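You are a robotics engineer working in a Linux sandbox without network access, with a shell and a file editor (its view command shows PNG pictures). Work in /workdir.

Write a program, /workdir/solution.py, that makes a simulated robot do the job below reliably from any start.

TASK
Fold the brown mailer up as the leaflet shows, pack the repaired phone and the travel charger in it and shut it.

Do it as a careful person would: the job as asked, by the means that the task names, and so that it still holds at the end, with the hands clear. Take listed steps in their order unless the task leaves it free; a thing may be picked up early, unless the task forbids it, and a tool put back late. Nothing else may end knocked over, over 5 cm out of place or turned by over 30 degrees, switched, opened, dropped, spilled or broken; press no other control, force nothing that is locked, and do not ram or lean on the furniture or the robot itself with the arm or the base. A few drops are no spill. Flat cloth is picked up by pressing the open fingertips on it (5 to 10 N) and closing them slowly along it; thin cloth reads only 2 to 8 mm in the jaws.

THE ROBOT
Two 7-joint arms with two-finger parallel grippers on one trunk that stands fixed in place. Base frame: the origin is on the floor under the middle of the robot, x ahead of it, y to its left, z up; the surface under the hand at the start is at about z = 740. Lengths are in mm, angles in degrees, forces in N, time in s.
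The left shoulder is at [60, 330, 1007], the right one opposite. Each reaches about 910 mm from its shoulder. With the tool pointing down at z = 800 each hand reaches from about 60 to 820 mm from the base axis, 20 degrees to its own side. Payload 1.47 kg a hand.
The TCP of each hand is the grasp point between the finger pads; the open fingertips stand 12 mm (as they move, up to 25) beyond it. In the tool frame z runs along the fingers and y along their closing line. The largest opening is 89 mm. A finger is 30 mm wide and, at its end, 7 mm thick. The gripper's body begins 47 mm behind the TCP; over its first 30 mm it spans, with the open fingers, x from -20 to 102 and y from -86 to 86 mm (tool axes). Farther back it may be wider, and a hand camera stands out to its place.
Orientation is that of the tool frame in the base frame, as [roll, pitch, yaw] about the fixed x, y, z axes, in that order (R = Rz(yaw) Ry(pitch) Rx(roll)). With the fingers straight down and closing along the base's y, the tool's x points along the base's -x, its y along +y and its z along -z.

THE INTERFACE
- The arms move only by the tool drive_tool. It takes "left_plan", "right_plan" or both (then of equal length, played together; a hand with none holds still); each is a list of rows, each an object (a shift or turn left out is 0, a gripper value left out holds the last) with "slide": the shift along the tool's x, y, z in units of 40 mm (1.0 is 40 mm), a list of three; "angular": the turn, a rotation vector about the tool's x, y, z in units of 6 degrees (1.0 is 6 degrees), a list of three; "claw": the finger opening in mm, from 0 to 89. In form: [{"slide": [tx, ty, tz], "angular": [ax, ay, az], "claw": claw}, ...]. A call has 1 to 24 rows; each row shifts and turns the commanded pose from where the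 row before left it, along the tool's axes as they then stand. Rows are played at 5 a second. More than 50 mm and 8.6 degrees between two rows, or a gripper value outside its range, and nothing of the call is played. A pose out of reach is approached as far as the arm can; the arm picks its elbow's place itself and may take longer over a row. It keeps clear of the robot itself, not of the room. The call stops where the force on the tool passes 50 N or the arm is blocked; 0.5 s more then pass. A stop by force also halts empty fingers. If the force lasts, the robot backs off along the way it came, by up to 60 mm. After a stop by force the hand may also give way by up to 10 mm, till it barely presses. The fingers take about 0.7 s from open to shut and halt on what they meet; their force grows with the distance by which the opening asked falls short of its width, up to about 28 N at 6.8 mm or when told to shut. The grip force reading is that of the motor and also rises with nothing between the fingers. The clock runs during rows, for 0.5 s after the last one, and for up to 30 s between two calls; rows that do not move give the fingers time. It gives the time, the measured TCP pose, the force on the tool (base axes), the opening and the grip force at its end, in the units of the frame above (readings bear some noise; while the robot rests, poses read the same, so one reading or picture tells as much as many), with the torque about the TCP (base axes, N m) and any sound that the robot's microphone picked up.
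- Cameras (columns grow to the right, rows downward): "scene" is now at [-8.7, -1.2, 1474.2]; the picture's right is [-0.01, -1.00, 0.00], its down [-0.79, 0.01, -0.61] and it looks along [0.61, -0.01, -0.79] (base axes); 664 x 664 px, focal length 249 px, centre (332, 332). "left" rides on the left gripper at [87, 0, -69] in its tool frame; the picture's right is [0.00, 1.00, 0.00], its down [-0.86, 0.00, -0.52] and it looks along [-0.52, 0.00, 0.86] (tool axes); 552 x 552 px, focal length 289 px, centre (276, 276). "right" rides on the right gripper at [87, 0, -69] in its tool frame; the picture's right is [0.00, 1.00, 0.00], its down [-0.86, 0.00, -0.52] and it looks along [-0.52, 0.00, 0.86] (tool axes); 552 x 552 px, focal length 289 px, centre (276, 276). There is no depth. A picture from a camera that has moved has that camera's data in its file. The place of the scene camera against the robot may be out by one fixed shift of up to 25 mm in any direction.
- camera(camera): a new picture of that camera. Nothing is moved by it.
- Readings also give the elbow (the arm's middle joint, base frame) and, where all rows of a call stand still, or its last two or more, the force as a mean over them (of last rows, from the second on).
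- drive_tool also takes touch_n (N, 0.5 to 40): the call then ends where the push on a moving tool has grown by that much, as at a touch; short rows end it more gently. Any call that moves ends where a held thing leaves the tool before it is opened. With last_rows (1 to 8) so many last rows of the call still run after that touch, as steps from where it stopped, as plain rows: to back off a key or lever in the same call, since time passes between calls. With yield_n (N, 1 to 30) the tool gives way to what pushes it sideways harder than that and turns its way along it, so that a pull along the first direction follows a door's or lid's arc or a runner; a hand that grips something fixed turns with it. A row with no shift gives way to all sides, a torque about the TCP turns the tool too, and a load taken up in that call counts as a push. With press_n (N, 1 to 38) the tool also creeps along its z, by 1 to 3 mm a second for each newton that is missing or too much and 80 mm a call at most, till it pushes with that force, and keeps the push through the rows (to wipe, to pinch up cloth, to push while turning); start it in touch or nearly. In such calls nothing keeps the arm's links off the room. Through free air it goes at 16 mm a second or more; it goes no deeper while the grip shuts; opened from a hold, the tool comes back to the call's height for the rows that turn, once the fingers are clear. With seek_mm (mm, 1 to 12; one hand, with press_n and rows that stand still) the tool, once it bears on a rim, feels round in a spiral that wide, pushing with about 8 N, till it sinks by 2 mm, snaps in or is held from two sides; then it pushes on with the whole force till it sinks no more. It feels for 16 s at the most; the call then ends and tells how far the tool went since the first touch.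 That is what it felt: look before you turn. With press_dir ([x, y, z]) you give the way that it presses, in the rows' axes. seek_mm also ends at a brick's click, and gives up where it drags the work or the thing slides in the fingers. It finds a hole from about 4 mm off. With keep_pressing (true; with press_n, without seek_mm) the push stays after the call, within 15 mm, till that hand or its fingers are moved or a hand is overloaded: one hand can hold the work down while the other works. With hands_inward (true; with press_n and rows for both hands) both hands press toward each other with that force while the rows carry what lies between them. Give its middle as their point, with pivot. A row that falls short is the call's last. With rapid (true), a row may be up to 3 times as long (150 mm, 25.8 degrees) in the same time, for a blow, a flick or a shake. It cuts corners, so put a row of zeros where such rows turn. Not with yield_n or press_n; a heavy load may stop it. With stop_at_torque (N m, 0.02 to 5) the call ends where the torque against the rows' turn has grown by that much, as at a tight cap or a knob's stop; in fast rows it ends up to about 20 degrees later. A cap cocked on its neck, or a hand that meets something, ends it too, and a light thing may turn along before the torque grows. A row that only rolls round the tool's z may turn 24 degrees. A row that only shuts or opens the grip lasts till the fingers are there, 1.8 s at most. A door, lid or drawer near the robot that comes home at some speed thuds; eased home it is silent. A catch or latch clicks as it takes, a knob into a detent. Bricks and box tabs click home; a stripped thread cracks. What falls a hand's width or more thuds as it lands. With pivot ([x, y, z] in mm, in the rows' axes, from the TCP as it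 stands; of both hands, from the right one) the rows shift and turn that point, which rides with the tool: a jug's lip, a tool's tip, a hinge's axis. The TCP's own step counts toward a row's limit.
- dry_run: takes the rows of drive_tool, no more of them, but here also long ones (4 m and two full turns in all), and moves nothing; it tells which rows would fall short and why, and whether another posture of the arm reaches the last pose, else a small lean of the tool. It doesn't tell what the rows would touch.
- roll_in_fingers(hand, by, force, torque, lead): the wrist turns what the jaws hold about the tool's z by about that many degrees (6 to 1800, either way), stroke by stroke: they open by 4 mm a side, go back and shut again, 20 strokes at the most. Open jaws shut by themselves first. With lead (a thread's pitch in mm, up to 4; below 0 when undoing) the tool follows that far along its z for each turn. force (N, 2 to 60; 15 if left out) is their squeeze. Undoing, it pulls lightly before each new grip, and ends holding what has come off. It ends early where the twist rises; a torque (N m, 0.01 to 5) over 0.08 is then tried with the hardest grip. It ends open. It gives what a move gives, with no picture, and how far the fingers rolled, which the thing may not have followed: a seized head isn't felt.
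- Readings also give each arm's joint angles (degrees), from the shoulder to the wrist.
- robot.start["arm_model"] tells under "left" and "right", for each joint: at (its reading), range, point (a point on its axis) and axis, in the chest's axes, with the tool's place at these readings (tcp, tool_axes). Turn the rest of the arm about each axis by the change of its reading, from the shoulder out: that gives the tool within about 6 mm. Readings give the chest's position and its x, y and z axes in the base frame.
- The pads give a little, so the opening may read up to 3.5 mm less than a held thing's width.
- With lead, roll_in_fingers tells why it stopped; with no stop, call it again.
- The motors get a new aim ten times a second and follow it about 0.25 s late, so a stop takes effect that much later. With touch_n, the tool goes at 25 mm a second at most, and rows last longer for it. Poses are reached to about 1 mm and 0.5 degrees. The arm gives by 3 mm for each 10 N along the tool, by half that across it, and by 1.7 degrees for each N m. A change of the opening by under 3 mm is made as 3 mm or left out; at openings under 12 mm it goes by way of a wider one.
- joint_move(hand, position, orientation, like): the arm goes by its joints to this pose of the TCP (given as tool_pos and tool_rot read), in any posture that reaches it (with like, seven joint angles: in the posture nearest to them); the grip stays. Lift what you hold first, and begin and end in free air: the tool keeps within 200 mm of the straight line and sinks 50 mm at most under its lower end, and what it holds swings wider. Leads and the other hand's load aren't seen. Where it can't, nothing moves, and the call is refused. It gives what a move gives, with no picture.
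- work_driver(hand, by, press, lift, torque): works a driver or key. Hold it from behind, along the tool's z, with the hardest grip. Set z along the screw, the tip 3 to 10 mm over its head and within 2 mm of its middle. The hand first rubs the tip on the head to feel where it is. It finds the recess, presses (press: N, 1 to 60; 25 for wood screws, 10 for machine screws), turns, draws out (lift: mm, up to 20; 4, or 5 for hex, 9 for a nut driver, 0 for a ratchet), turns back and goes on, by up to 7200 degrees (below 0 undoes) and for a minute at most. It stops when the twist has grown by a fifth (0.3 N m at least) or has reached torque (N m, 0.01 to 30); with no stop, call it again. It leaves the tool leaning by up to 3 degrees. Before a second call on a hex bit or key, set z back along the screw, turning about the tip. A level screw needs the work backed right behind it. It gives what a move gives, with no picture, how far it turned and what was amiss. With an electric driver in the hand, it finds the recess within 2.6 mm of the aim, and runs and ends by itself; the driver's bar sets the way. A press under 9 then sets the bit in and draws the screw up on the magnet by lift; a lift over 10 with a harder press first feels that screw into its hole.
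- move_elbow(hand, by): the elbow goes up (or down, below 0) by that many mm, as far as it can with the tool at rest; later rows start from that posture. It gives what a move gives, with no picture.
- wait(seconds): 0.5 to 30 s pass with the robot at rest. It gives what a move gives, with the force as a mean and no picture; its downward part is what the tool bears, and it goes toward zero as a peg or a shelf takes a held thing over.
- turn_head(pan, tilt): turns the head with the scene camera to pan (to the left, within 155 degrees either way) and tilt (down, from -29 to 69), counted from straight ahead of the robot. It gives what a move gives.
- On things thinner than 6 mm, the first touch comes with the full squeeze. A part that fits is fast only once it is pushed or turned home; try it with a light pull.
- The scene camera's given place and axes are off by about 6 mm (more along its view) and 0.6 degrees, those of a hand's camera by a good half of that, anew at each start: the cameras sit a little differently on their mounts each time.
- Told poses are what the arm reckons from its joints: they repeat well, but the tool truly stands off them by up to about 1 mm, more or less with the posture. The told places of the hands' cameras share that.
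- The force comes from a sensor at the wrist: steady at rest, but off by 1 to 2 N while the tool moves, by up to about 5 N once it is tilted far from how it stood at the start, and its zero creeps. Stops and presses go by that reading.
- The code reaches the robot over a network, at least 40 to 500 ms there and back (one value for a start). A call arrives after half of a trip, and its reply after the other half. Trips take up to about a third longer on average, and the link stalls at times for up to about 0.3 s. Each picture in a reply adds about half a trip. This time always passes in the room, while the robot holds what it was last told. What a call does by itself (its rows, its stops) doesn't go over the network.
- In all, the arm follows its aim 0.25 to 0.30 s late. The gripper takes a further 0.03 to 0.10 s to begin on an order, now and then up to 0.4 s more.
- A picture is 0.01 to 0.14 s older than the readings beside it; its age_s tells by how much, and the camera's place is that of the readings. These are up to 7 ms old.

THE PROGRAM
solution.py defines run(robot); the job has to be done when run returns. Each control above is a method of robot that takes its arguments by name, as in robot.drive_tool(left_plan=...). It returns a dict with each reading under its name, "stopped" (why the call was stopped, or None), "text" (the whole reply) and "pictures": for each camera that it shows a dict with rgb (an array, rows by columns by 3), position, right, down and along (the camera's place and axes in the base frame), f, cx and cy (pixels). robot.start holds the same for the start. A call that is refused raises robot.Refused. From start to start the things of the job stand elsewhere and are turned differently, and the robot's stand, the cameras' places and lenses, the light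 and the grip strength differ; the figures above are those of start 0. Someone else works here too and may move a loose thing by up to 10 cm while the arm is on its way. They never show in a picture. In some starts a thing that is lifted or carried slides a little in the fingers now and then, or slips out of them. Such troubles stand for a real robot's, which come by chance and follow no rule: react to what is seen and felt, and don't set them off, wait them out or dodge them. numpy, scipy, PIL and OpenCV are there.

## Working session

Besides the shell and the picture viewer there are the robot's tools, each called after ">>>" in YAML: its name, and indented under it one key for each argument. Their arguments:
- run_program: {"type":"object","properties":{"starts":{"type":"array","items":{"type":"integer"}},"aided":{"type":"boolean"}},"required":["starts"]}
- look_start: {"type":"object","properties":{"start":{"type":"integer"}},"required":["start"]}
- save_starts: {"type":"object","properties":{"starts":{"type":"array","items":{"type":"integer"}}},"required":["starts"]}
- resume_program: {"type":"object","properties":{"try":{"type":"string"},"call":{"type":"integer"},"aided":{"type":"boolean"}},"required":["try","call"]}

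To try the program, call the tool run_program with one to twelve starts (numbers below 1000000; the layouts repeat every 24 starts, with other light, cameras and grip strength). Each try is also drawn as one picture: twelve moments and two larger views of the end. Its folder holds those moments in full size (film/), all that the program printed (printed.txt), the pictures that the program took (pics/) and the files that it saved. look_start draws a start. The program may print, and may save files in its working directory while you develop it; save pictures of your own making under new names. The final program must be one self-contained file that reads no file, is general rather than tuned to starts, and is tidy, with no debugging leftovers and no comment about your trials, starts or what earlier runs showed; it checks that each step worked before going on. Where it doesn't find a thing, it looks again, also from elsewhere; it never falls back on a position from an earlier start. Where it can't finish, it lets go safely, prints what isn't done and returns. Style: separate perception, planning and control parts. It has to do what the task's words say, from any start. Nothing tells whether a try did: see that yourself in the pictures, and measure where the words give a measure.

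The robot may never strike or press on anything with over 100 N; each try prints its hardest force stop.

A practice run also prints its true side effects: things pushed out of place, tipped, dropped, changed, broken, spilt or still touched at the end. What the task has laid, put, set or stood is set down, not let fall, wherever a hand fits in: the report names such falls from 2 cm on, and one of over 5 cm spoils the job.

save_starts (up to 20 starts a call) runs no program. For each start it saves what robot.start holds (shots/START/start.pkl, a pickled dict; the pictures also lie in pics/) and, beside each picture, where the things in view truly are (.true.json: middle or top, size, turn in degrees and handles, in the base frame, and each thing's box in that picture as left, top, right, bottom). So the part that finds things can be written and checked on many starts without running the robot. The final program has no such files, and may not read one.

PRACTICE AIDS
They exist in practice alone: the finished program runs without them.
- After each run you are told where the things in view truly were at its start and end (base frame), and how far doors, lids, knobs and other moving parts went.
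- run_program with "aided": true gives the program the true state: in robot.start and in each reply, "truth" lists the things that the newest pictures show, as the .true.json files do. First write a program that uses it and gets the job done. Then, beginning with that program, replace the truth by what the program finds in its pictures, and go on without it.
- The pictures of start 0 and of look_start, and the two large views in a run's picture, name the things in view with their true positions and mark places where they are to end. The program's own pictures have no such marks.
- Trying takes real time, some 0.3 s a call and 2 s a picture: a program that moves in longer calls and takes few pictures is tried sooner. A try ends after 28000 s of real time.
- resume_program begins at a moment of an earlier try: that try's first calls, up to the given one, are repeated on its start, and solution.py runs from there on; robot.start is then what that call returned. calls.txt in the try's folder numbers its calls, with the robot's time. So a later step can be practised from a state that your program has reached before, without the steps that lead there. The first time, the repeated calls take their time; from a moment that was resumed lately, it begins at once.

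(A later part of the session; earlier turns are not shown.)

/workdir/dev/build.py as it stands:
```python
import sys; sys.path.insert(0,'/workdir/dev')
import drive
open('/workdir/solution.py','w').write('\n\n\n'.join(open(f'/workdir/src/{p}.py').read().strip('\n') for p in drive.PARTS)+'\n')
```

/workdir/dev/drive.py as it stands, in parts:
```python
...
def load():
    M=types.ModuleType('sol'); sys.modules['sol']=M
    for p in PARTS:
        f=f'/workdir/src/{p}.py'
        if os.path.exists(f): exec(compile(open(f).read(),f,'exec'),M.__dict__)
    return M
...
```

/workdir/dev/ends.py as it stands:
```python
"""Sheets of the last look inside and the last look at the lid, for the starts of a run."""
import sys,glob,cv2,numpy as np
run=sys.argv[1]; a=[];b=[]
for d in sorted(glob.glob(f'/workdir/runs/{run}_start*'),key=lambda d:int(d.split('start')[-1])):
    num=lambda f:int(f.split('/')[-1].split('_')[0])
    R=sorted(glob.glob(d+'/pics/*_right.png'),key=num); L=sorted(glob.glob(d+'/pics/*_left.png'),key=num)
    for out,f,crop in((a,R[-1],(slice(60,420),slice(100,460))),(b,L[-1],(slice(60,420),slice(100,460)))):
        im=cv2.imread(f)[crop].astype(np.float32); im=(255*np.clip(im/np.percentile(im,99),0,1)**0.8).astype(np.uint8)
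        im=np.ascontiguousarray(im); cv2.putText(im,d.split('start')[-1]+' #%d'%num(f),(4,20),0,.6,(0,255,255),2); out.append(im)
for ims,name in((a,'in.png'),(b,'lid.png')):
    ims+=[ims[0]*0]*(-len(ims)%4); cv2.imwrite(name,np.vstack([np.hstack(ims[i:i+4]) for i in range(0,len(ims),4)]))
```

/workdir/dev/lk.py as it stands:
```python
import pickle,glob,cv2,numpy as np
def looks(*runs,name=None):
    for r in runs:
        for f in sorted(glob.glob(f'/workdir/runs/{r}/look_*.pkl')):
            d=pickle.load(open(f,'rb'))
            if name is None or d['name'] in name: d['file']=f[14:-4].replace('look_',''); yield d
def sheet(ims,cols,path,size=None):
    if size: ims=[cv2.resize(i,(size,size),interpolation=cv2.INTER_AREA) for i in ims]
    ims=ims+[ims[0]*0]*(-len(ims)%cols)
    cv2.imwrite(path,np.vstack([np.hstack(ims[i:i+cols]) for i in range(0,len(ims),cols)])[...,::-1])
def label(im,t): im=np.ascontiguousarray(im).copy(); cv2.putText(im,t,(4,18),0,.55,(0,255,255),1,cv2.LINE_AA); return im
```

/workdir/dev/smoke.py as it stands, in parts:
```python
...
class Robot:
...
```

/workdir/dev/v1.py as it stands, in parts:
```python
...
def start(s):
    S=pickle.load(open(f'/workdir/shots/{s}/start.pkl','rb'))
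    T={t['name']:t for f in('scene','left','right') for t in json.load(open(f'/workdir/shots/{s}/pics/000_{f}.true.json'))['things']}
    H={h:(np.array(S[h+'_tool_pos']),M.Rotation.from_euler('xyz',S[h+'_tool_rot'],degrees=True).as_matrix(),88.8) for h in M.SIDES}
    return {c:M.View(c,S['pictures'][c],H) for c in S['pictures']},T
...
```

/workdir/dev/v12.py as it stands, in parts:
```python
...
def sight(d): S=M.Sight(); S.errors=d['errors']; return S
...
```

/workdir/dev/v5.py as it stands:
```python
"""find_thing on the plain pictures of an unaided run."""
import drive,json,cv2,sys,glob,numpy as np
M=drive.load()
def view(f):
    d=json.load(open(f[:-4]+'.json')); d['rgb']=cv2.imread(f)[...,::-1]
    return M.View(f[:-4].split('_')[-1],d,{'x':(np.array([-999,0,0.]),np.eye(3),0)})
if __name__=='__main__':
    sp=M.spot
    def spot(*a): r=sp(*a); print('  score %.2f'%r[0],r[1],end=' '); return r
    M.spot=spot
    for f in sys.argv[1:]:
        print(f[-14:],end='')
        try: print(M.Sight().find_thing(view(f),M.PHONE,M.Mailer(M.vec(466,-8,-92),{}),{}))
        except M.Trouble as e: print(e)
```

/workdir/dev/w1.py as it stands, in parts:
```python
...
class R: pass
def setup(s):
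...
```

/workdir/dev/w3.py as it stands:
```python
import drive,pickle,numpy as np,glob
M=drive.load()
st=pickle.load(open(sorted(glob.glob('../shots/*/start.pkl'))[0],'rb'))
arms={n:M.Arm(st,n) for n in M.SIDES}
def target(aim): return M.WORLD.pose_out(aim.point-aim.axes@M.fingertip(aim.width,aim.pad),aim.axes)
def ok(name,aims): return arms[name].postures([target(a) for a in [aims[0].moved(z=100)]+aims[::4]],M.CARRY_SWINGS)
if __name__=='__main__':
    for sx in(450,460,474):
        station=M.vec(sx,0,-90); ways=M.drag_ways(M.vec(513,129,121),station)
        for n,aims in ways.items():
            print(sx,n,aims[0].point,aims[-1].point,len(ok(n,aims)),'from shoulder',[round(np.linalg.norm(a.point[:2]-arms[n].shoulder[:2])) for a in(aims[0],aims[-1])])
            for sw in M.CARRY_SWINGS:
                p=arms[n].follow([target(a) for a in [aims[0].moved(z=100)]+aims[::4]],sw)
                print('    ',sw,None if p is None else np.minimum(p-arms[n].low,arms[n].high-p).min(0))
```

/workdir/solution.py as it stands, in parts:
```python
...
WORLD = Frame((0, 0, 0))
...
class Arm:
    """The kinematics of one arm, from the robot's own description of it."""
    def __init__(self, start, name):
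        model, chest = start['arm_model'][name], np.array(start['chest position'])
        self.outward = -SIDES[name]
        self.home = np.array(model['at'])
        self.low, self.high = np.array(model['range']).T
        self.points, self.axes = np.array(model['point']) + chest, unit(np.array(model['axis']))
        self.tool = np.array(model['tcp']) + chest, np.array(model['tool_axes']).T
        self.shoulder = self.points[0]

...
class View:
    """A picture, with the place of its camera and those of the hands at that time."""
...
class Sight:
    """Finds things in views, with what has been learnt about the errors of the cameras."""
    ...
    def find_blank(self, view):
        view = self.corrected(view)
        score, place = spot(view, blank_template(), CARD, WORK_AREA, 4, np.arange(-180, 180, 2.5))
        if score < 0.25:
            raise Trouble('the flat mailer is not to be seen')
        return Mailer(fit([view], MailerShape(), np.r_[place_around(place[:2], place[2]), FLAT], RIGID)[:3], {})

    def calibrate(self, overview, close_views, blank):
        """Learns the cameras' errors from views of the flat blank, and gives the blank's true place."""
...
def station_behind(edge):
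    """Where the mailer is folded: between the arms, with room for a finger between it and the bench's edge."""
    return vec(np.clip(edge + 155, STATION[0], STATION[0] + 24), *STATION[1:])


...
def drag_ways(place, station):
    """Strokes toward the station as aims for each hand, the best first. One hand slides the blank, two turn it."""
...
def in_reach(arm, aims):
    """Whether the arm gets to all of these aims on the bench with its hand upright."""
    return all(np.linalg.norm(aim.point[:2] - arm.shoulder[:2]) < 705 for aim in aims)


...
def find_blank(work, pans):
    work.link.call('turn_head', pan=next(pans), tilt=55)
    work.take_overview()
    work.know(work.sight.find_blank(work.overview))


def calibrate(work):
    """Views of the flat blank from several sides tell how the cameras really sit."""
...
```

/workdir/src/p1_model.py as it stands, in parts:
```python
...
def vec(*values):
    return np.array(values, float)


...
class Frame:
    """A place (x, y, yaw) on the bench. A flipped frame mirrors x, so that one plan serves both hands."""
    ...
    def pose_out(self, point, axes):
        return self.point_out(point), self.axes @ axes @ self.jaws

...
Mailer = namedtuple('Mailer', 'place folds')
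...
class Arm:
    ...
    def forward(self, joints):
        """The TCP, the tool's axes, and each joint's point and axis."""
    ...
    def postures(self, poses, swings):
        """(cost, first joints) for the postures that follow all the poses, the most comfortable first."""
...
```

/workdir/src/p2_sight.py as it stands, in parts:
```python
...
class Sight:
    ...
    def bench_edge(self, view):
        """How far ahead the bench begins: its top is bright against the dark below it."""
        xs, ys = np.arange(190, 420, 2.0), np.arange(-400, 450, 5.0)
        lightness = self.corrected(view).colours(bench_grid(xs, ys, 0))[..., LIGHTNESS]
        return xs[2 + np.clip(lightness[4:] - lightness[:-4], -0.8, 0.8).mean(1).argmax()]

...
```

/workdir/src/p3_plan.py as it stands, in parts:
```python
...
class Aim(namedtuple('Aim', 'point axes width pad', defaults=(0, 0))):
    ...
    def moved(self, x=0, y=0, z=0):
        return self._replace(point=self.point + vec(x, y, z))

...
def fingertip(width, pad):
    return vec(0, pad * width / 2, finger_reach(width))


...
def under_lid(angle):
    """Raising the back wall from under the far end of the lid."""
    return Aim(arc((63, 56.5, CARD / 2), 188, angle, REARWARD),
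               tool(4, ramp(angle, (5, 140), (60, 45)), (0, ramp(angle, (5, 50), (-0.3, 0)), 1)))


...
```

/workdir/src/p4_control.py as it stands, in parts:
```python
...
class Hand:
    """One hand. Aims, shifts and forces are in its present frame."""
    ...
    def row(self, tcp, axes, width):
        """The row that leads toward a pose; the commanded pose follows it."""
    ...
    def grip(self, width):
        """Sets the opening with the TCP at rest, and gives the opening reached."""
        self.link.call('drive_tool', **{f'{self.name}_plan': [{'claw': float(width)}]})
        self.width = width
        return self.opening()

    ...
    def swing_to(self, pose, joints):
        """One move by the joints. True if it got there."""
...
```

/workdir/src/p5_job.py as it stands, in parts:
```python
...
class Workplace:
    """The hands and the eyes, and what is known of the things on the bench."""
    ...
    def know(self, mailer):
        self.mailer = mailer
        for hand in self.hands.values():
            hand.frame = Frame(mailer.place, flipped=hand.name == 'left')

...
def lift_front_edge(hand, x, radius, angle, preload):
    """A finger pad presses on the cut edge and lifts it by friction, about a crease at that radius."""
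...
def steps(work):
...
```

```bash
cd /workdir/dev; cat > w7.py <<'E'
"""Every step on a mock robot at many places of the mailer: does each entry have a posture, is each row in reach?"""
import sys,collections,traceback,time
seed,limit=int(sys.argv[1]),float(sys.argv[2]); sys.argv=sys.argv[:1]
exec(open('/workdir/dev/smoke.py').read().split("r=Robot(); w=")[0])
rng=np.random.default_rng(seed); worst=collections.defaultdict(lambda:[9,0,0]); t0=time.time(); trials=0
def where(): return next(f'{f.name}:{f.lineno}' for f in traceback.extract_stack()[::-1] if f.filename.endswith('p5_job.py') and f.name not in('view_from','hold_down','hold_wall'))
def enter(s,aims,swings=M.SWINGS):
    poses=[s.target(a) for a in aims]; found=s.arm.postures(poses,swings); k=where(); W=worst[k]; W[0]=min(W[0],len(found))
    if not found: print('NO POSTURE',k,s.name,w.mailer.place,'station',w.station,flush=True)
    else: W[1]=max(W[1],round(found[0][0]))
    s.grip(aims[0].width); s.swing_to(poses[0],np.zeros(7))
M.Hand.enter=enter; row=M.Hand.row
def rowed(s,tcp,axes,width):
    if not hasattr(s,'L'): t,R,P,_=s.arm.forward(s.arm.home); s.L=(t-P[5])@R[:,2]
    d=np.linalg.norm(tcp-s.L*axes[:,2]-s.arm.shoulder)
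    if d>640: W=worst[where()]; W[2]=max(W[2],round(d))
    return row(s,tcp,axes,width)
M.Hand.row=rowed
M.lift_front_edge.__globals__['abs']=lambda x:0 if traceback.extract_stack()[-2].name=='lift_front_edge' else builtins.abs(x)
while time.time()-t0<limit:
    r=Robot(); w=M.Workplace(r); trials+=1; edge=rng.choice([280,305,330]); w.sight.bench_edge=lambda v:edge
    w.know(M.Mailer(M.vec(rng.uniform(420,680),rng.uniform(-100,280),rng.uniform(-180,180)),{}))
    off=M.vec(rng.choice([-32,-15,0,10]),rng.choice([-20,0,20]),rng.choice([-7,0,7]))
    for st in M.steps(w):
        if 'bring' in st.words: w.know(M.Mailer(w.station+off*(.3,.6,.5),{})); continue
        r.held=49 if 'phone' in st.words else 2.7
        for f in filter(None,(st.do,st.check)):
            try: f()
            except M.Trouble as e: print('  trouble in',st.words,':',e)
        F=dict(w.mailer.folds)
        for key,d in {'loosen the back':{'back':rng.uniform(11,35)},'raise the back':{'back':rng.uniform(74,88)},'loosen the front':{'front':rng.uniform(37,58)},'raise the front':{'front':rng.uniform(76,90)},'tuck':{'lid':rng.uniform(-52,-33),'tuck':rng.uniform(76,92)}}.items():
            if key in st.words: F.update(d)
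        if 'roll' in st.words: w.latched.add(st.words.split()[2])
        if 'find' not in st.words and 'measure' not in st.words: w.know(M.Mailer(w.station+off,F))
print(trials,'trials; [fewest postures, worst cost, farthest wrist]'); print(dict(worst))
E
export OMP_NUM_THREADS=1; (timeout 570 python w7.py 1 480 > a0.txt 2>&1 &); timeout 570 python w7.py 2 480 > a1.txt 2>&1; sleep 15; cat a0.txt a1.txt | cut -c1-1500 | tail -50
```

```text
undefined: []
NO POSTURE raise_back:328 right [484.   0. -83.] station [474.   0. -90.]
NO POSTURE raise_back:328 right [484. -20. -83.] station [474.   0. -90.]
201 trials; [fewest postures, worst cost, farthest wrist]
{'take_overview:55': [2, 14, 0], 'calibrate:104': [4, 23, 0], 'calibrate:106': [2, 14, 0], 'loosen_back:309': [5, 0, 703], 'look:61': [3, 69, 0], 'lift_front_edge:291': [1, 87, 0], 'level_base:318': [5, 27, 693], 'raise_back:328': [0, 32, 0], 'raise_back:334': [5, 42, 0], 'raise_back:337': [5, 55, 0], 'loosen_front:347': [4, 14, 0], 'push_front:354': [1, 135, 0], 'fold_ears:374': [2, 45, 0], 'fold_ears:377': [2, 87, 0], 'hold_for_rolling:402': [5, 39, 0], 'raise_flap:436': [3, 66, 0], 'hold_for_rolling:397': [4, 14, 0], 'fold_wing:484': [2, 40, 0], 'fold_wing:487': [3, 7, 0], 'fold_tuck:507': [3, 70, 646], 'take:201': [2, 23, 0], 'close_in:193': [9, 0, 720], 'carry:232': [9, 0, 714], 'shut:571': [5, 1, 0], 'shut:574': [3, 0, 0], 'shut:575': [9, 0, 700], 'shut:577': [9, 0, 695], 'raise_back:329': [9, 0, 736], 'raise_back:330': [9, 0, 730], 'raise_back:332': [9, 0, 677], 'raise_back:333': [9, 0, 705], 'raise_back:338': [9, 0, 696], 'raise_back:339': [9, 0, 687], 'look:60': [9, 0, 652], 'raise_back:342': [9, 0, 641]}
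undefined: []
203 trials; [fewest postures, worst cost, farthest wrist]
{'take_overview:55': [2, 14, 0], 'calibrate:104': [4, 23, 0], 'calibrate:106': [2, 14, 0], 'loosen_back:309': [5, 0, 703], 'look:61': [3, 69, 0], 'lift_front_edge:291': [1, 87, 0], 'level_base:318': [5, 27, 693], 'raise_back:328': [5, 30, 0], 'raise_back:329': [9, 0, 730], 'raise_back:330': [9, 0, 725], 'raise_back:333': [9, 0, 705], 'raise_back:334': [5, 42, 0], 'raise_back:337': [5, 55, 0], 'loosen_front:347': [4, 14, 0], 'push_front:354': [1, 147, 0], 'fold_ears:374': [2, 45, 0], 'fold_ears:377': [2, 87, 0], 'hold_for_rolling:402': [5, 39, 0], 'raise_flap:436': [3, 66, 0], 'hold_for_rolling:397': [4, 14, 0], 'fold_wing:484': [2, 40, 0], 'fold_wing:487': [3, 7, 0], 'fold_tuck:507': [3, 69, 653], 'take:201': [2, 23, 0], 'close_in:193': [9, 0, 720], 'carry:232': [9, 0, 714], 'shut:571': [5, 1, 0], 'shut:574': [3, 0, 0], 'shut:575': [9, 0, 703], 'shut:577': [9, 0, 698], 'raise_back:332': [9, 0, 680], 'raise_back:338': [9, 0, 697], 'raise_back:339': [9, 0, 690], 'look:60': [9, 0, 652]}
```

```bash
cd /workdir/dev; cat > w8.py <<'E'
from w3 import *
import w1
print('edges',[(s,round(w.sight.bench_edge(w.overview))) for s in range(24) for w in [w1.setup(s)]])
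a=arms['right']; t,R,P,_=a.forward(a.home); L=(t-P[5])@R[:,2]; print('L',L,'ranges',a.low,a.high)
for q in(0,10,20,30,40,50,60):
    j=a.home.copy(); j[3]=q; P=a.forward(j)[2]; print(q,round(np.linalg.norm(P[5]-P[0])),end='; ')
print()
for place in((450,0,-90),(474,0,-90),(481,0,-90),(481,12,-86.5),(481,-12,-86.5),(484,0,-83)):
    F=M.Frame(place)
    for first in(5,12,18):
        A=M.under_lid(first); out=[]
        for aim in(A.moved(190,-100,110),A.moved(60,5,60),A.moved(45,5,15),A):
            tcp,ax=F.pose_out(aim.point-aim.axes@M.fingertip(0,0),aim.axes); out.append(round(np.linalg.norm(tcp-L*ax[:,2]-a.shoulder)))
        print(place,first,out)
E
python w8.py; grep -h "SEEN.*follow_mailer.* B=" ../runs/07*/log.txt | awk '{for(i=1;i<=NF;i++) if($i ~ /^B=/){split($i,a,"="); if(a[2]<45) print a[2]}}' | sort -n | uniq -c | tr '\n' ' '
```

```text
edges [(0, 222), (1, 218), (2, 218), (3, 220), (4, 318), (5, 268), (6, 270), (7, 222), (8, 270), (9, 220), (10, 222), (11, 218), (12, 320), (13, 268), (14, 272), (15, 268), (16, 268), (17, 322), (18, 220), (19, 272), (20, 220), (21, 270), (22, 268), (23, 220)]
L 246.80415999999997 ranges [-175. -116. -175.   -3. -175.  -95. -175.] [175. 118. 175. 181. 175. 178. 175.]
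0 636; 10 645; 20 649; 30 648; 40 642; 50 631; 60 615; 
(450, 0, -90) 5 [572, 658, 663, 661]
(450, 0, -90) 12 [569, 653, 656, 653]
(450, 0, -90) 18 [565, 647, 648, 646]
(474, 0, -90) 5 [595, 682, 686, 684]
(474, 0, -90) 12 [592, 677, 680, 677]
(474, 0, -90) 18 [588, 671, 672, 670]
(481, 0, -90) 5 [602, 689, 693, 691]
(481, 0, -90) 12 [599, 684, 686, 684]
(481, 0, -90) 18 [594, 678, 679, 677]
(481, 12, -86.5) 5 [625, 709, 714, 711]
(481, 12, -86.5) 12 [622, 704, 707, 703]
(481, 12, -86.5) 18 [617, 699, 700, 696]
(481, -12, -86.5) 5 [631, 710, 713, 709]
(481, -12, -86.5) 12 [627, 705, 707, 702]
(481, -12, -86.5) 18 [623, 699, 699, 694]
(484, 0, -83) 5 [656, 733, 736, 730]
(484, 0, -83) 12 [653, 728, 729, 723]
(484, 0, -83) 18 [648, 722, 722, 716]
      1 17       7 18      21 19      11 20       1 21 
```

>>> save_starts:
  starts: [493]

```text
shots/493: start.pkl, pics/000_scene.true.json, pics/000_right.true.json, pics/000_left.true.json
```

```bash
cd /workdir/dev; cat > w9.py <<'E'
"""Replays the perception and the drag plan of try 082/493 with the program as it ran."""
import types,pickle,json,cv2,numpy as np
np.set_printoptions(precision=1,suppress=True)
def mod(f): m=types.ModuleType('m'); exec(compile(open(f).read(),f,'exec'),m.__dict__); return m
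M=mod('../runs/082_start493/solution.py'); N=mod('../solution.py'); D='../runs/082_start493/pics/'
def view(n):
    d=json.load(open(D+n+'.json')); d['rgb']=cv2.imread(D+n+'.png')[...,::-1]; cam=n.split('_')[1]
    if cam=='scene': return M.View(cam,d,{'x':(np.array([-999,0,0.]),np.eye(3),0)})
    R=np.array([d[k] for k in('right','down','along')]).T@np.array([[0,1,0],[-.857,0,-.515],[-.515,0,.857]])
    return M.View(cam,d,{cam:(np.array(d['position'])-R@[87,0,-69],R,89)})
S=M.Sight(); ov=view('018_scene'); b=S.find_blank(ov)
b=S.calibrate(ov,[view(n) for n in('024_right','030_right','033_right','045_left','052_left','054_left')],b)
edge=S.bench_edge(ov); station=M.station_behind(edge); print('blank',b.place,'edge',edge,'station',station)
st=pickle.load(open('../shots/493/start.pkl','rb')); arms={n:M.Arm(st,n) for n in M.SIDES}; print('shoulder',arms['right'].shoulder)
def target(aim): return M.WORLD.pose_out(aim.point-aim.axes@M.fingertip(aim.width,aim.pad),aim.axes)
def report(ways):
    return [(n,a[0].point[:2],a[-1].point[:2],'far %.0f'%max(np.linalg.norm(x.point[:2]-arms[n].shoulder[:2]) for x in a),
             'postures %d'%len(arms[n].postures([target(x) for x in [a[0].moved(z=100)]+a[::4]],M.CARRY_SWINGS))) for n,a in ways.items()]
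for n in('078_scene','080_scene','090_scene'):
    p=S.find_blank(view(n)).place; print(n,p); print('  as run',*report(M.drag_ways(p,station)))
    print('  now   ',*report(next(w for w in N.drag_ways(p,station) if all(N.in_reach(arms[h],a) for h,a in w.items()))))
E
sleep 5; ls ../shots/493; python w9.py
```

```text
pics
start.pkl
blank [628.7  86.6 117.5] edge 270.0 station [450.   0. -90.]
shoulder [  60.  -330.  1007.1]
078_scene [512.9 128.4 120.9]
  as run ('right', array([599.7, -44.9]), array([666.4,  71.4]), 'far 727', 'postures 0') ('left', array([429. , 294.6]), array([321.7, 231.5]), 'far 371', 'postures 3')
  now    ('right', array([576.5,   5.7]), array([613.6,  77.9]), 'far 688', 'postures 3') ('left', array([426.3, 293.9]), array([337.2, 248.9]), 'far 368', 'postures 3')
080_scene [512.9 128.5 120.9]
  as run ('right', array([599.7, -44.8]), array([666.4,  71.4]), 'far 727', 'postures 0') ('left', array([429. , 294.7]), array([321.7, 231.5]), 'far 371', 'postures 3')
  now    ('right', array([576.5,   5.8]), array([613.6,  77.9]), 'far 688', 'postures 3') ('left', array([426.2, 294. ]), array([337.2, 248.9]), 'far 368', 'postures 3')
090_scene [513.  128.4 120.9]
  as run ('right', array([599.7, -45. ]), array([666.4,  71.4]), 'far 727', 'postures 0') ('left', array([429.2, 294.6]), array([321.8, 231.6]), 'far 371', 'postures 3')
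  now    ('right', array([576.5,   5.6]), array([613.6,  77.8]), 'far 688', 'postures 3') ('left', array([426.4, 293.9]), array([337.3, 249. ]), 'far 368', 'postures 3')
```

```bash
cd /workdir; python - <<'E'
import glob,re
for f in sorted(glob.glob('runs/07[3-9]_*/log.txt')):
    t=open(f).read()
    if '=== loosen the back wall' not in t or '=== raise the back wall' not in t: continue
    a=t.split('=== loosen the back wall')[0]; b=t.split('=== raise the back wall')[0]
    p=re.findall(r'find_blank \w+ (\[.*?\])',a); q=re.findall(r'follow_mailer \w+ (\[.*?\])',b)
    if p and q: print(f[5:-8],' '.join(re.sub(r'\s+',' ',x) for x in p[-3:]),'->',q[-1])
E
```

```text
073_start0 [ 437.1 140.4 -123.8] [428.3 115.1 -90.8] [456.9 -8.2 -89.7] -> [455.1  -8.5 -89.6]
073_start1 [454. 69.7 -40.5] [431.9 103.8 -87.9] [455.9 -8.6 -89.7] -> [452.9  -9.3 -89.4]
073_start13 [429.4 117.1 -91.1] [457.5 -10.5 -89.7] [454.2 -2.5 -89.8] -> [449.7  -1.4 -89.8]
073_start4 [482. 68. -36.1] [457.9 95.3 -75.9] [476.2 -8.6 -90.6] -> [471.5  -7.8 -90.9]
073_start5 [449.8 74.4 -44.4] [428.2 106.1 -89.5] [456.4 -9.9 -89.7] -> [453.   -8.8 -89.8]
073_start8 [432.6 92. -77.2] [435.1 91.4 -77.2] [451.9 -7.7 -89.9] -> [449.2  -9.8 -89.4]
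074_start0 [457.7 -0.1 -88.6] [457.1 0.1 -88.7] [455.8 0.6 -89. ] -> [453.2   0.3 -88.9]
074_start1 [456.9 70.5 -40. ] [432.8 103.5 -87.9] [454.1 -8.6 -89.5] -> [451.   -8.4 -89.6]
074_start10 [450.5 75.3 -44.8] [430.2 103.6 -89.8] [456.3 -9. -89.4] -> [451.7  -8.5 -89.5]
074_start14 [431.5 104.2 -88.4] [456.9 -8.5 -89.6] [456.8 -8.4 -89.6] -> [450.9  -7.9 -89.8]
074_start15 [449.2 75.4 -45.8] [429.4 105. -88.5] [456.5 -9.4 -89.4] -> [451.6  -9.5 -89.3]
074_start4 [480.7 69.6 -37.2] [455.2 103.9 -88. ] [478.5 -8.9 -89.4] -> [474.6  -9.6 -89.3]
074_start6 [432.2 119. -92.5] [458.6 -11.4 -89.8] [454.7 -2.6 -89.7] -> [453.4  -4.2 -89.6]
074_start7 [430.4 118.6 -92.3] [458.5 -9.1 -89.5] [453.7 -3.3 -89.6] -> [449.2  -2.1 -89.8]
075_start10 [451.7 73.5 -42.6] [430.6 106.6 -88.7] [456.9 -8.7 -89.6] -> [453.1  -9.  -89.7]
075_start16 [449.7 74. -46.2] [428.9 106.1 -88.5] [456.7 -10.1 -89.8] -> [454.5 -11.8 -89.1]
075_start18 [453.2 71.5 -43.8] [434.3 105.3 -87.1] [455. -8.5 -89.8] -> [453.8  -7.4 -89.8]
075_start19 [430.4 106.7 -88.6] [457.1 -7.9 -89.5] [455.3 -2.7 -89.8] -> [452.9  -2.4 -90.1]
075_start2 [431. 118.9 -92.5] [457.2 -9.2 -89.4] [454.6 -2.6 -89.4] -> [453.   -3.2 -89.8]
075_start20 [453.1 70.6 -42. ] [432.2 105.5 -88.1] [455.6 -8.5 -89.8] -> [452.8  -8.1 -89.5]
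075_start22 [450.9 74.5 -45.2] [431.3 105.3 -88.4] [456.5 -8.4 -89.7] -> [451.7  -7.3 -89.3]
075_start23 [431. 120.2 -92.9] [457.2 -8.5 -89.3] [453.5 -1.8 -89.6] -> [449.5  -1.  -89.6]
075_start4 [481.2 67.8 -36.1] [456.5 94.6 -75.9] [476.2 -7.5 -90.3] -> [471.   -6.7 -90.5]
075_start9 [565.4 37.7 -69.3] [565.4 37.9 -69.3] [450.4 -4. -88.4] -> [445.4  -2.7 -88.6]
077_start11 [451.9 74.5 -45.5] [432. 105.5 -87.6] [456.7 -9.2 -89.7] -> [455.1  -6.8 -89.6]
077_start12 [474.7 73.3 -44.4] [454.1 104. -88.9] [480.4 -9.6 -89.7] -> [477.   -8.1 -90.1]
077_start13 [428.6 116.2 -91.6] [457.2 -9.3 -89.6] [454.3 -3. -89.5] -> [450.7  -1.8 -89.6]
077_start18 [453.5 71.9 -43.6] [434.4 105.7 -86.9] [455.3 -9. -89.8] -> [452.5  -8.  -89.9]
077_start20 [453.3 71.4 -41.7] [433.5 104.2 -87.9] [456.3 -7.9 -89.7] -> [456.1  -5.9 -90.9]
077_start21 [ 475.4 113.2 -106.2] [ 475.4 113.4 -106.2] [454.3 -5.8 -88.8] -> [450.7  -4.2 -89. ]
077_start22 [451.1 73.3 -44. ] [430.8 105. -88.8] [456.2 -9.2 -89.5] -> [451.8  -7.5 -89.1]
077_start23 [430.2 119.5 -92.6] [457.3 -8. -89.3] [454.3 -3.3 -89.6] -> [451.2  -2.5 -89.8]
077_start4 [457.1 93.7 -75.5] [458.7 91.8 -75.9] [476.6 -8.9 -90.2] -> [470.8  -8.5 -90.4]
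077_start5 [428. 106.6 -89.1] [457.7 -8.9 -89.7] [454. -2. -89.8] -> [451.6  -2.1 -89.6]
077_start8 [428.9 95.8 -77.6] [429.9 96.4 -77.6] [453.7 -7.9 -89.9] -> [450.   -9.8 -89.2]
```

```bash
cd /workdir/dev; python smoke.py 2>&1 | tail -5; python build.py; cd ..; awk 'length>120' solution.py | wc -l; diff keep/v4.py solution.py; cp solution.py keep/v5.py
```

```text
undefined: []
12 35 0 12   trouble in loosen the back wall : the finger did not find the edge of the card
53 54   trouble in loosen the front wall : the finger did not find the edge of the card
42 19 43 38 17 71 61 38 43 35 34 40 = 647
0
908c908,909
< DRAG_SPOTS = (((190, 0), (-190, 0)), ((0, 205), (0, -88)), ((135, 0), (-190, 0)), ((190, 0), (-135, 0)))
---
> SLIDE_SPOTS = ((0, 0), (0, 90), (70, 0), (-70, 0), (0, -88))
> TURN_SPOTS = (((190, 0), (-190, 0)), ((0, 205), (0, -88)), ((135, 0), (-190, 0)), ((190, 0), (-135, 0)))
948c949
<     """The aims of each hand for the next stroke: one hand slides the blank, and it takes both to turn it."""
---
>     """Strokes toward the station as aims for each hand, the best first. One hand slides the blank, two turn it."""
950,952c951,952
<     if goal[2] == place[2]:
<         return {'left' if place[1] > 0 else 'right': dragging(place, goal, (0, 0))}
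<     for turn in range(66, 0, -6):
---
>     turns = range(66, 0, -6) if goal[2] != place[2] else ()
>     for turn, pair in product(turns, TURN_SPOTS):
954,959c954,964
<         for pair in DRAG_SPOTS:
<             for right, left in permutations([dragging(place, end, spot) for spot in pair]):
<                 if all(b.point[1] - a.point[1] > 160 and min(a.point[0], b.point[0]) > station[0] - 135
<                        for a, b in zip(right, left)):
<                     return {'right': right, 'left': left}
<     return {'right': dragging(place, place + vec(60, 0, 0), (0, 0))}
---
>         for right, left in permutations([dragging(place, end, spot) for spot in pair]):
>             if all(b.point[1] - a.point[1] > 160 and min(a.point[0], b.point[0]) > station[0] - 135
>                    for a, b in zip(right, left)):
>                 yield {'right': right, 'left': left}
>     for spot, name in product(SLIDE_SPOTS, sorted(SIDES, key=lambda side: SIDES[side] * place[1])):
>         yield {name: dragging(place, place + vec(60, 0, 0) if turns else goal, spot)}
> 
> 
> def in_reach(arm, aims):
>     """Whether the arm gets to all of these aims on the bench with its hand upright."""
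>     return all(np.linalg.norm(aim.point[:2] - arm.shoulder[:2]) < 705 for aim in aims)
1457a1463,1472
> def close_views(work, hand):
>     """The hand's view from where it is, and then one from further back."""
>     yield work.view(hand.name)
>     here = hand.place(commanded=True)
>     hand.go([here.drawn_back(70)])
>     view = work.view(hand.name)
>     hand.go([here])
>     yield view
> 
> 
1464c1479
<             work.find(thing, work.view(hand.name), nearby=True)
---
>             search(partial(work.find, thing, nearby=True), close_views(work, hand))
1558,1559c1573,1576
<     ways = drag_ways(work.mailer.place, work.station)
<     drag_along(work.link, {work.hands[name]: aims for name, aims in ways.items()}, 14)
---
>     for ways in drag_ways(work.mailer.place, work.station):
>         if all(in_reach(work.hands[name].arm, aims) for name, aims in ways.items()):
>             return drag_along(work.link, {work.hands[name]: aims for name, aims in ways.items()}, 14)
>     raise Trouble('no hand reaches the mailer')
```

>>> run_program:
  starts: [493,494]
  aided: false

```text
start 493: the program ran to its end; ended at 1540 s after 731 calls; force stops 0; side effects: none; picture: runs/084_start493/film.png
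truly, at the start (base frame, mm): brown mailer middle [628.0, 87.0, 741.0], turned 118.0 degrees; repaired phone middle [601.0, -320.0, 748.0], turned -55.0 degrees; brown mailer inside top [625.0, 85.0, 743.0], turned 118.0 degrees; travel charger middle [741.0, -281.0, 750.0], turned 93.0 degrees; brown mailer right lid wing middle [424.0, 104.0, 741.0], turned to 0.0 degrees (shut 90.0, open 0.0); brown mailer right back ear middle [497.0, 154.0, 741.0], turned to 0.0 degrees (shut 90.0, open 0.0); brown mailer lid middle [475.0, 7.0, 741.0], turned to -0.0 degrees (shut 90.0, open 0.0); brown mailer tuck flap middle [403.0, -31.0, 741.0], turned to -0.0 degrees (shut 90.0, open 0.0); brown mailer back wall middle [551.0, 47.0, 741.0], turned to -0.0 degrees (shut 90.0, open 0.0); brown mailer right outer wall middle [568.0, 201.0, 741.0], turned to -0.0 degrees (shut 90.0, open 0.0); brown mailer right wall top middle [553.0, 231.0, 741.0], turned to 0.0 degrees (shut 90.0, open 0.0); brown mailer right inner wall middle [537.0, 261.0, 741.0], turned to 0.0 degrees (shut 90.0, open 0.0); brown mailer left lid wing middle [525.0, -90.0, 741.0], turned to 0.0 degrees (shut 90.0, open 0.0); brown mailer left back ear middle [608.0, -59.0, 741.0], turned to 0.0 degrees (shut 90.0, open 0.0); brown mailer right front ear middle [649.0, 233.0, 741.0], turned to -0.0 degrees (shut 90.0, open 0.0)
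truly, at the end (base frame, mm): brown mailer right wall top middle [438.0, -106.0, 803.0], turned to 81.0 degrees (shut 90.0, open 0.0); brown mailer right outer wall middle [438.0, -109.0, 772.0], turned to 89.6 degrees (shut 90.0, open 0.0); brown mailer right inner wall middle [438.0, -102.0, 774.0], turned to 98.2 degrees (shut 90.0, open 0.0); brown mailer left wall top middle [447.0, 85.0, 803.0], turned to 80.5 degrees (shut 90.0, open 0.0); key sheet middle [583.0, 500.0, 756.0], turned -93.0 degrees; brown mailer left outer wall middle [448.0, 88.0, 772.0], turned to 89.6 degrees (shut 90.0, open 0.0); brown mailer left inner wall middle [447.0, 81.0, 774.0], turned to 98.8 degrees (shut 90.0, open 0.0); brown mailer lid middle [443.0, -10.0, 800.0], turned to 91.0 degrees (shut 90.0, open 0.0); brown mailer front wall middle [386.0, -8.0, 772.0], turned to 89.2 degrees (shut 90.0, open 0.0); display module middle [583.0, 592.0, 755.0], turned -87.0 degrees; parts board middle [685.0, 540.0, 746.0], turned -90.0 degrees; white battery middle [781.0, 514.0, 756.0], turned -87.0 degrees
truly, parts that move: brown mailer right lid wing turns from 90 (shut) to 0 (open) degrees: 0 at the start, 0 to 148.3 on the way, 89 at the end; brown mailer right back ear turns from 90 (shut) to 0 (open) degrees: 0 at the start, -1 to 142.3 on the way, 89.5 at the end; brown mailer lid turns from 90 (shut) to 0 (open) degrees: -0 at the start, -72.6 to 91.2 on the way, 91 at the end; brown mailer tuck flap turns from 90 (shut) to 0 (open) degrees: -0 at the start, -0 to 143.1 on the way, 88.6 at the end; brown mailer back wall turns from 90 (shut) to 0 (open) degrees: -0 at the start, -0 to 102.5 on the way, 91.2 at the end; brown mailer right outer wall turns from 90 (shut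) to 0 (open) degrees: -0 at the start, -0 to 90.4 on the way, 89.6 at the end; brown mailer right wall top turns from 90 (shut) to 0 (open) degrees: 0 at the start, -0.1 to 90.8 on the way, 81 at the end; brown mailer right inner wall turns from 90 (shut) to 0 (open) degrees: 0 at the start, 0 to 109.4 on the way, 98.2 at the end
The mailer is packed and shut.

start 494: the program ran to its end; ended at 1419 s after 721 calls; force stops 0; side effects: none; picture: runs/084_start494/film.png
truly, at the start (base frame, mm): brown mailer middle [600.0, 158.0, 741.0], turned -2.0 degrees; repaired phone middle [523.0, -145.0, 748.0], turned 114.0 degrees; brown mailer inside top [600.0, 162.0, 743.0], turned -2.0 degrees; travel charger middle [669.0, -191.0, 750.0], turned -179.0 degrees; brown mailer back wall middle [604.0, 245.0, 741.0], turned to -0.0 degrees (shut 90.0, open 0.0); brown mailer lid middle [607.0, 330.0, 741.0], turned to -0.0 degrees (shut 90.0, open 0.0); brown mailer right back ear middle [723.0, 239.0, 741.0], turned to 0.0 degrees (shut 90.0, open 0.0); brown mailer left back ear middle [484.0, 248.0, 741.0], turned to 0.0 degrees (shut 90.0, open 0.0); brown mailer right lid wing middle [716.0, 327.0, 741.0], turned to 0.0 degrees (shut 90.0, open 0.0); brown mailer left lid wing middle [498.0, 335.0, 741.0], turned to 0.0 degrees (shut 90.0, open 0.0); brown mailer right outer wall middle [729.0, 153.0, 741.0], turned to -0.0 degrees (shut 90.0, open 0.0); brown mailer tuck flap middle [610.0, 412.0, 741.0], turned to -0.0 degrees (shut 90.0, open 0.0); brown mailer left outer wall middle [471.0, 163.0, 741.0], turned to -0.0 degrees (shut 90.0, open 0.0); brown mailer front wall middle [597.0, 71.0, 741.0], turned to 0.0 degrees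 (shut 90.0, open 0.0); brown mailer right wall top middle [763.0, 151.0, 741.0], turned to 0.0 degrees (shut 90.0, open 0.0); brown mailer left wall top middle [437.0, 164.0, 741.0], turned to 0.0 degrees (shut 90.0, open 0.0)
truly, at the end (base frame, mm): brown mailer right wall top middle [444.0, -101.0, 803.0], turned to 80.8 degrees (shut 90.0, open 0.0); brown mailer right outer wall middle [444.0, -104.0, 772.0], turned to 89.6 degrees (shut 90.0, open 0.0); brown mailer right inner wall middle [444.0, -97.0, 774.0], turned to 98.5 degrees (shut 90.0, open 0.0); brown mailer left wall top middle [450.0, 89.0, 803.0], turned to 80.3 degrees (shut 90.0, open 0.0); brown mailer left outer wall middle [451.0, 93.0, 772.0], turned to 89.6 degrees (shut 90.0, open 0.0); brown mailer left inner wall middle [450.0, 85.0, 774.0], turned to 99.0 degrees (shut 90.0, open 0.0); brown mailer lid middle [448.0, -6.0, 800.0], turned to 91.2 degrees (shut 90.0, open 0.0); brown mailer front wall middle [390.0, -4.0, 772.0], turned to 89.2 degrees (shut 90.0, open 0.0); key sheet middle [583.0, 650.0, 756.0], turned -93.0 degrees
truly, parts that move: brown mailer back wall turns from 90 (shut) to 0 (open) degrees: -0 at the start, -0 to 103.1 on the way, 91.2 at the end; brown mailer lid turns from 90 (shut) to 0 (open) degrees: -0 at the start, -72.7 to 91.3 on the way, 91.2 at the end; brown mailer right back ear turns from 90 (shut) to 0 (open) degrees: 0 at the start, -1.1 to 140.5 on the way, 89.5 at the end; brown mailer left back ear turns from 90 (shut) to 0 (open) degrees: 0 at the start, -4 to 145 on the way, 89.5 at the end; brown mailer right lid wing turns from 90 (shut) to 0 (open) degrees: 0 at the start, 0 to 147.2 on the way, 89 at the end; brown mailer left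 lid wing turns from 90 (shut) to 0 (open) degrees: 0 at the start, -0.4 to 151.5 on the way, 89 at the end; brown mailer right outer wall turns from 90 (shut) to 0 (open) degrees: -0 at the start, -0 to 90.4 on the way, 89.6 at the end; brown mailer tuck flap turns from 90 (shut) to 0 (open) degrees: -0 at the start, -0.6 to 142.6 on the way, 88.4 at the end
Trouble while trying to pack the phone and the charger: the load slipped from the fingers.
The mailer is packed and shut.
```

```bash
cd /workdir; cmp solution.py keep/v5.py && echo same; ls runs | tail -4; for s in 493 494; do ls runs/084_start$s/pics/*.png | sed 's/.*\///;s/.png//' | tr '\n' ' '; echo; done; cd dev; python ends.py 084; python - <<'E'
import cv2,numpy as np
cv2.imwrite('a.png',np.hstack([cv2.imread('in.png')[:,:720],cv2.imread('lid.png')[:,:720]]))
E
```

```text
same
082_start502
082_start503
084_start493
084_start494
000_left 000_right 000_scene 018_scene 024_right 030_right 033_right 045_left 051_left 054_left 060_scene 078_scene 103_scene 127_scene 148_scene 169_scene 187_scene 205_right 246_right 277_right 294_right 311_right 335_right 355_right 376_right 400_right 424_left 448_left 468_left 489_right 517_right 535_left 558_left 575_left 594_left 617_right 636_right 640_right 661_right 670_scene 675_right 677_right 690_right 695_scene 701_right 703_right 708_right 721_right 726_scene 729_right 731_right 735_right 745_right 761_left 786_left 
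000_left 000_right 000_scene 011_scene 018_right 024_right 027_right 040_left 047_left 050_left 055_scene 060_right 062_right 076_scene 092_scene 117_scene 141_scene 159_scene 178_right 220_right 252_right 268_right 288_right 313_right 334_right 355_right 379_right 404_left 428_left 448_left 470_right 499_right 518_left 545_left 564_left 583_left 606_right 624_right 629_right 649_right 659_scene 665_right 667_right 679_right 684_scene 690_right 692_right 697_right 709_right 714_scene 719_right 721_right 726_right 736_right 753_left 777_left 
```

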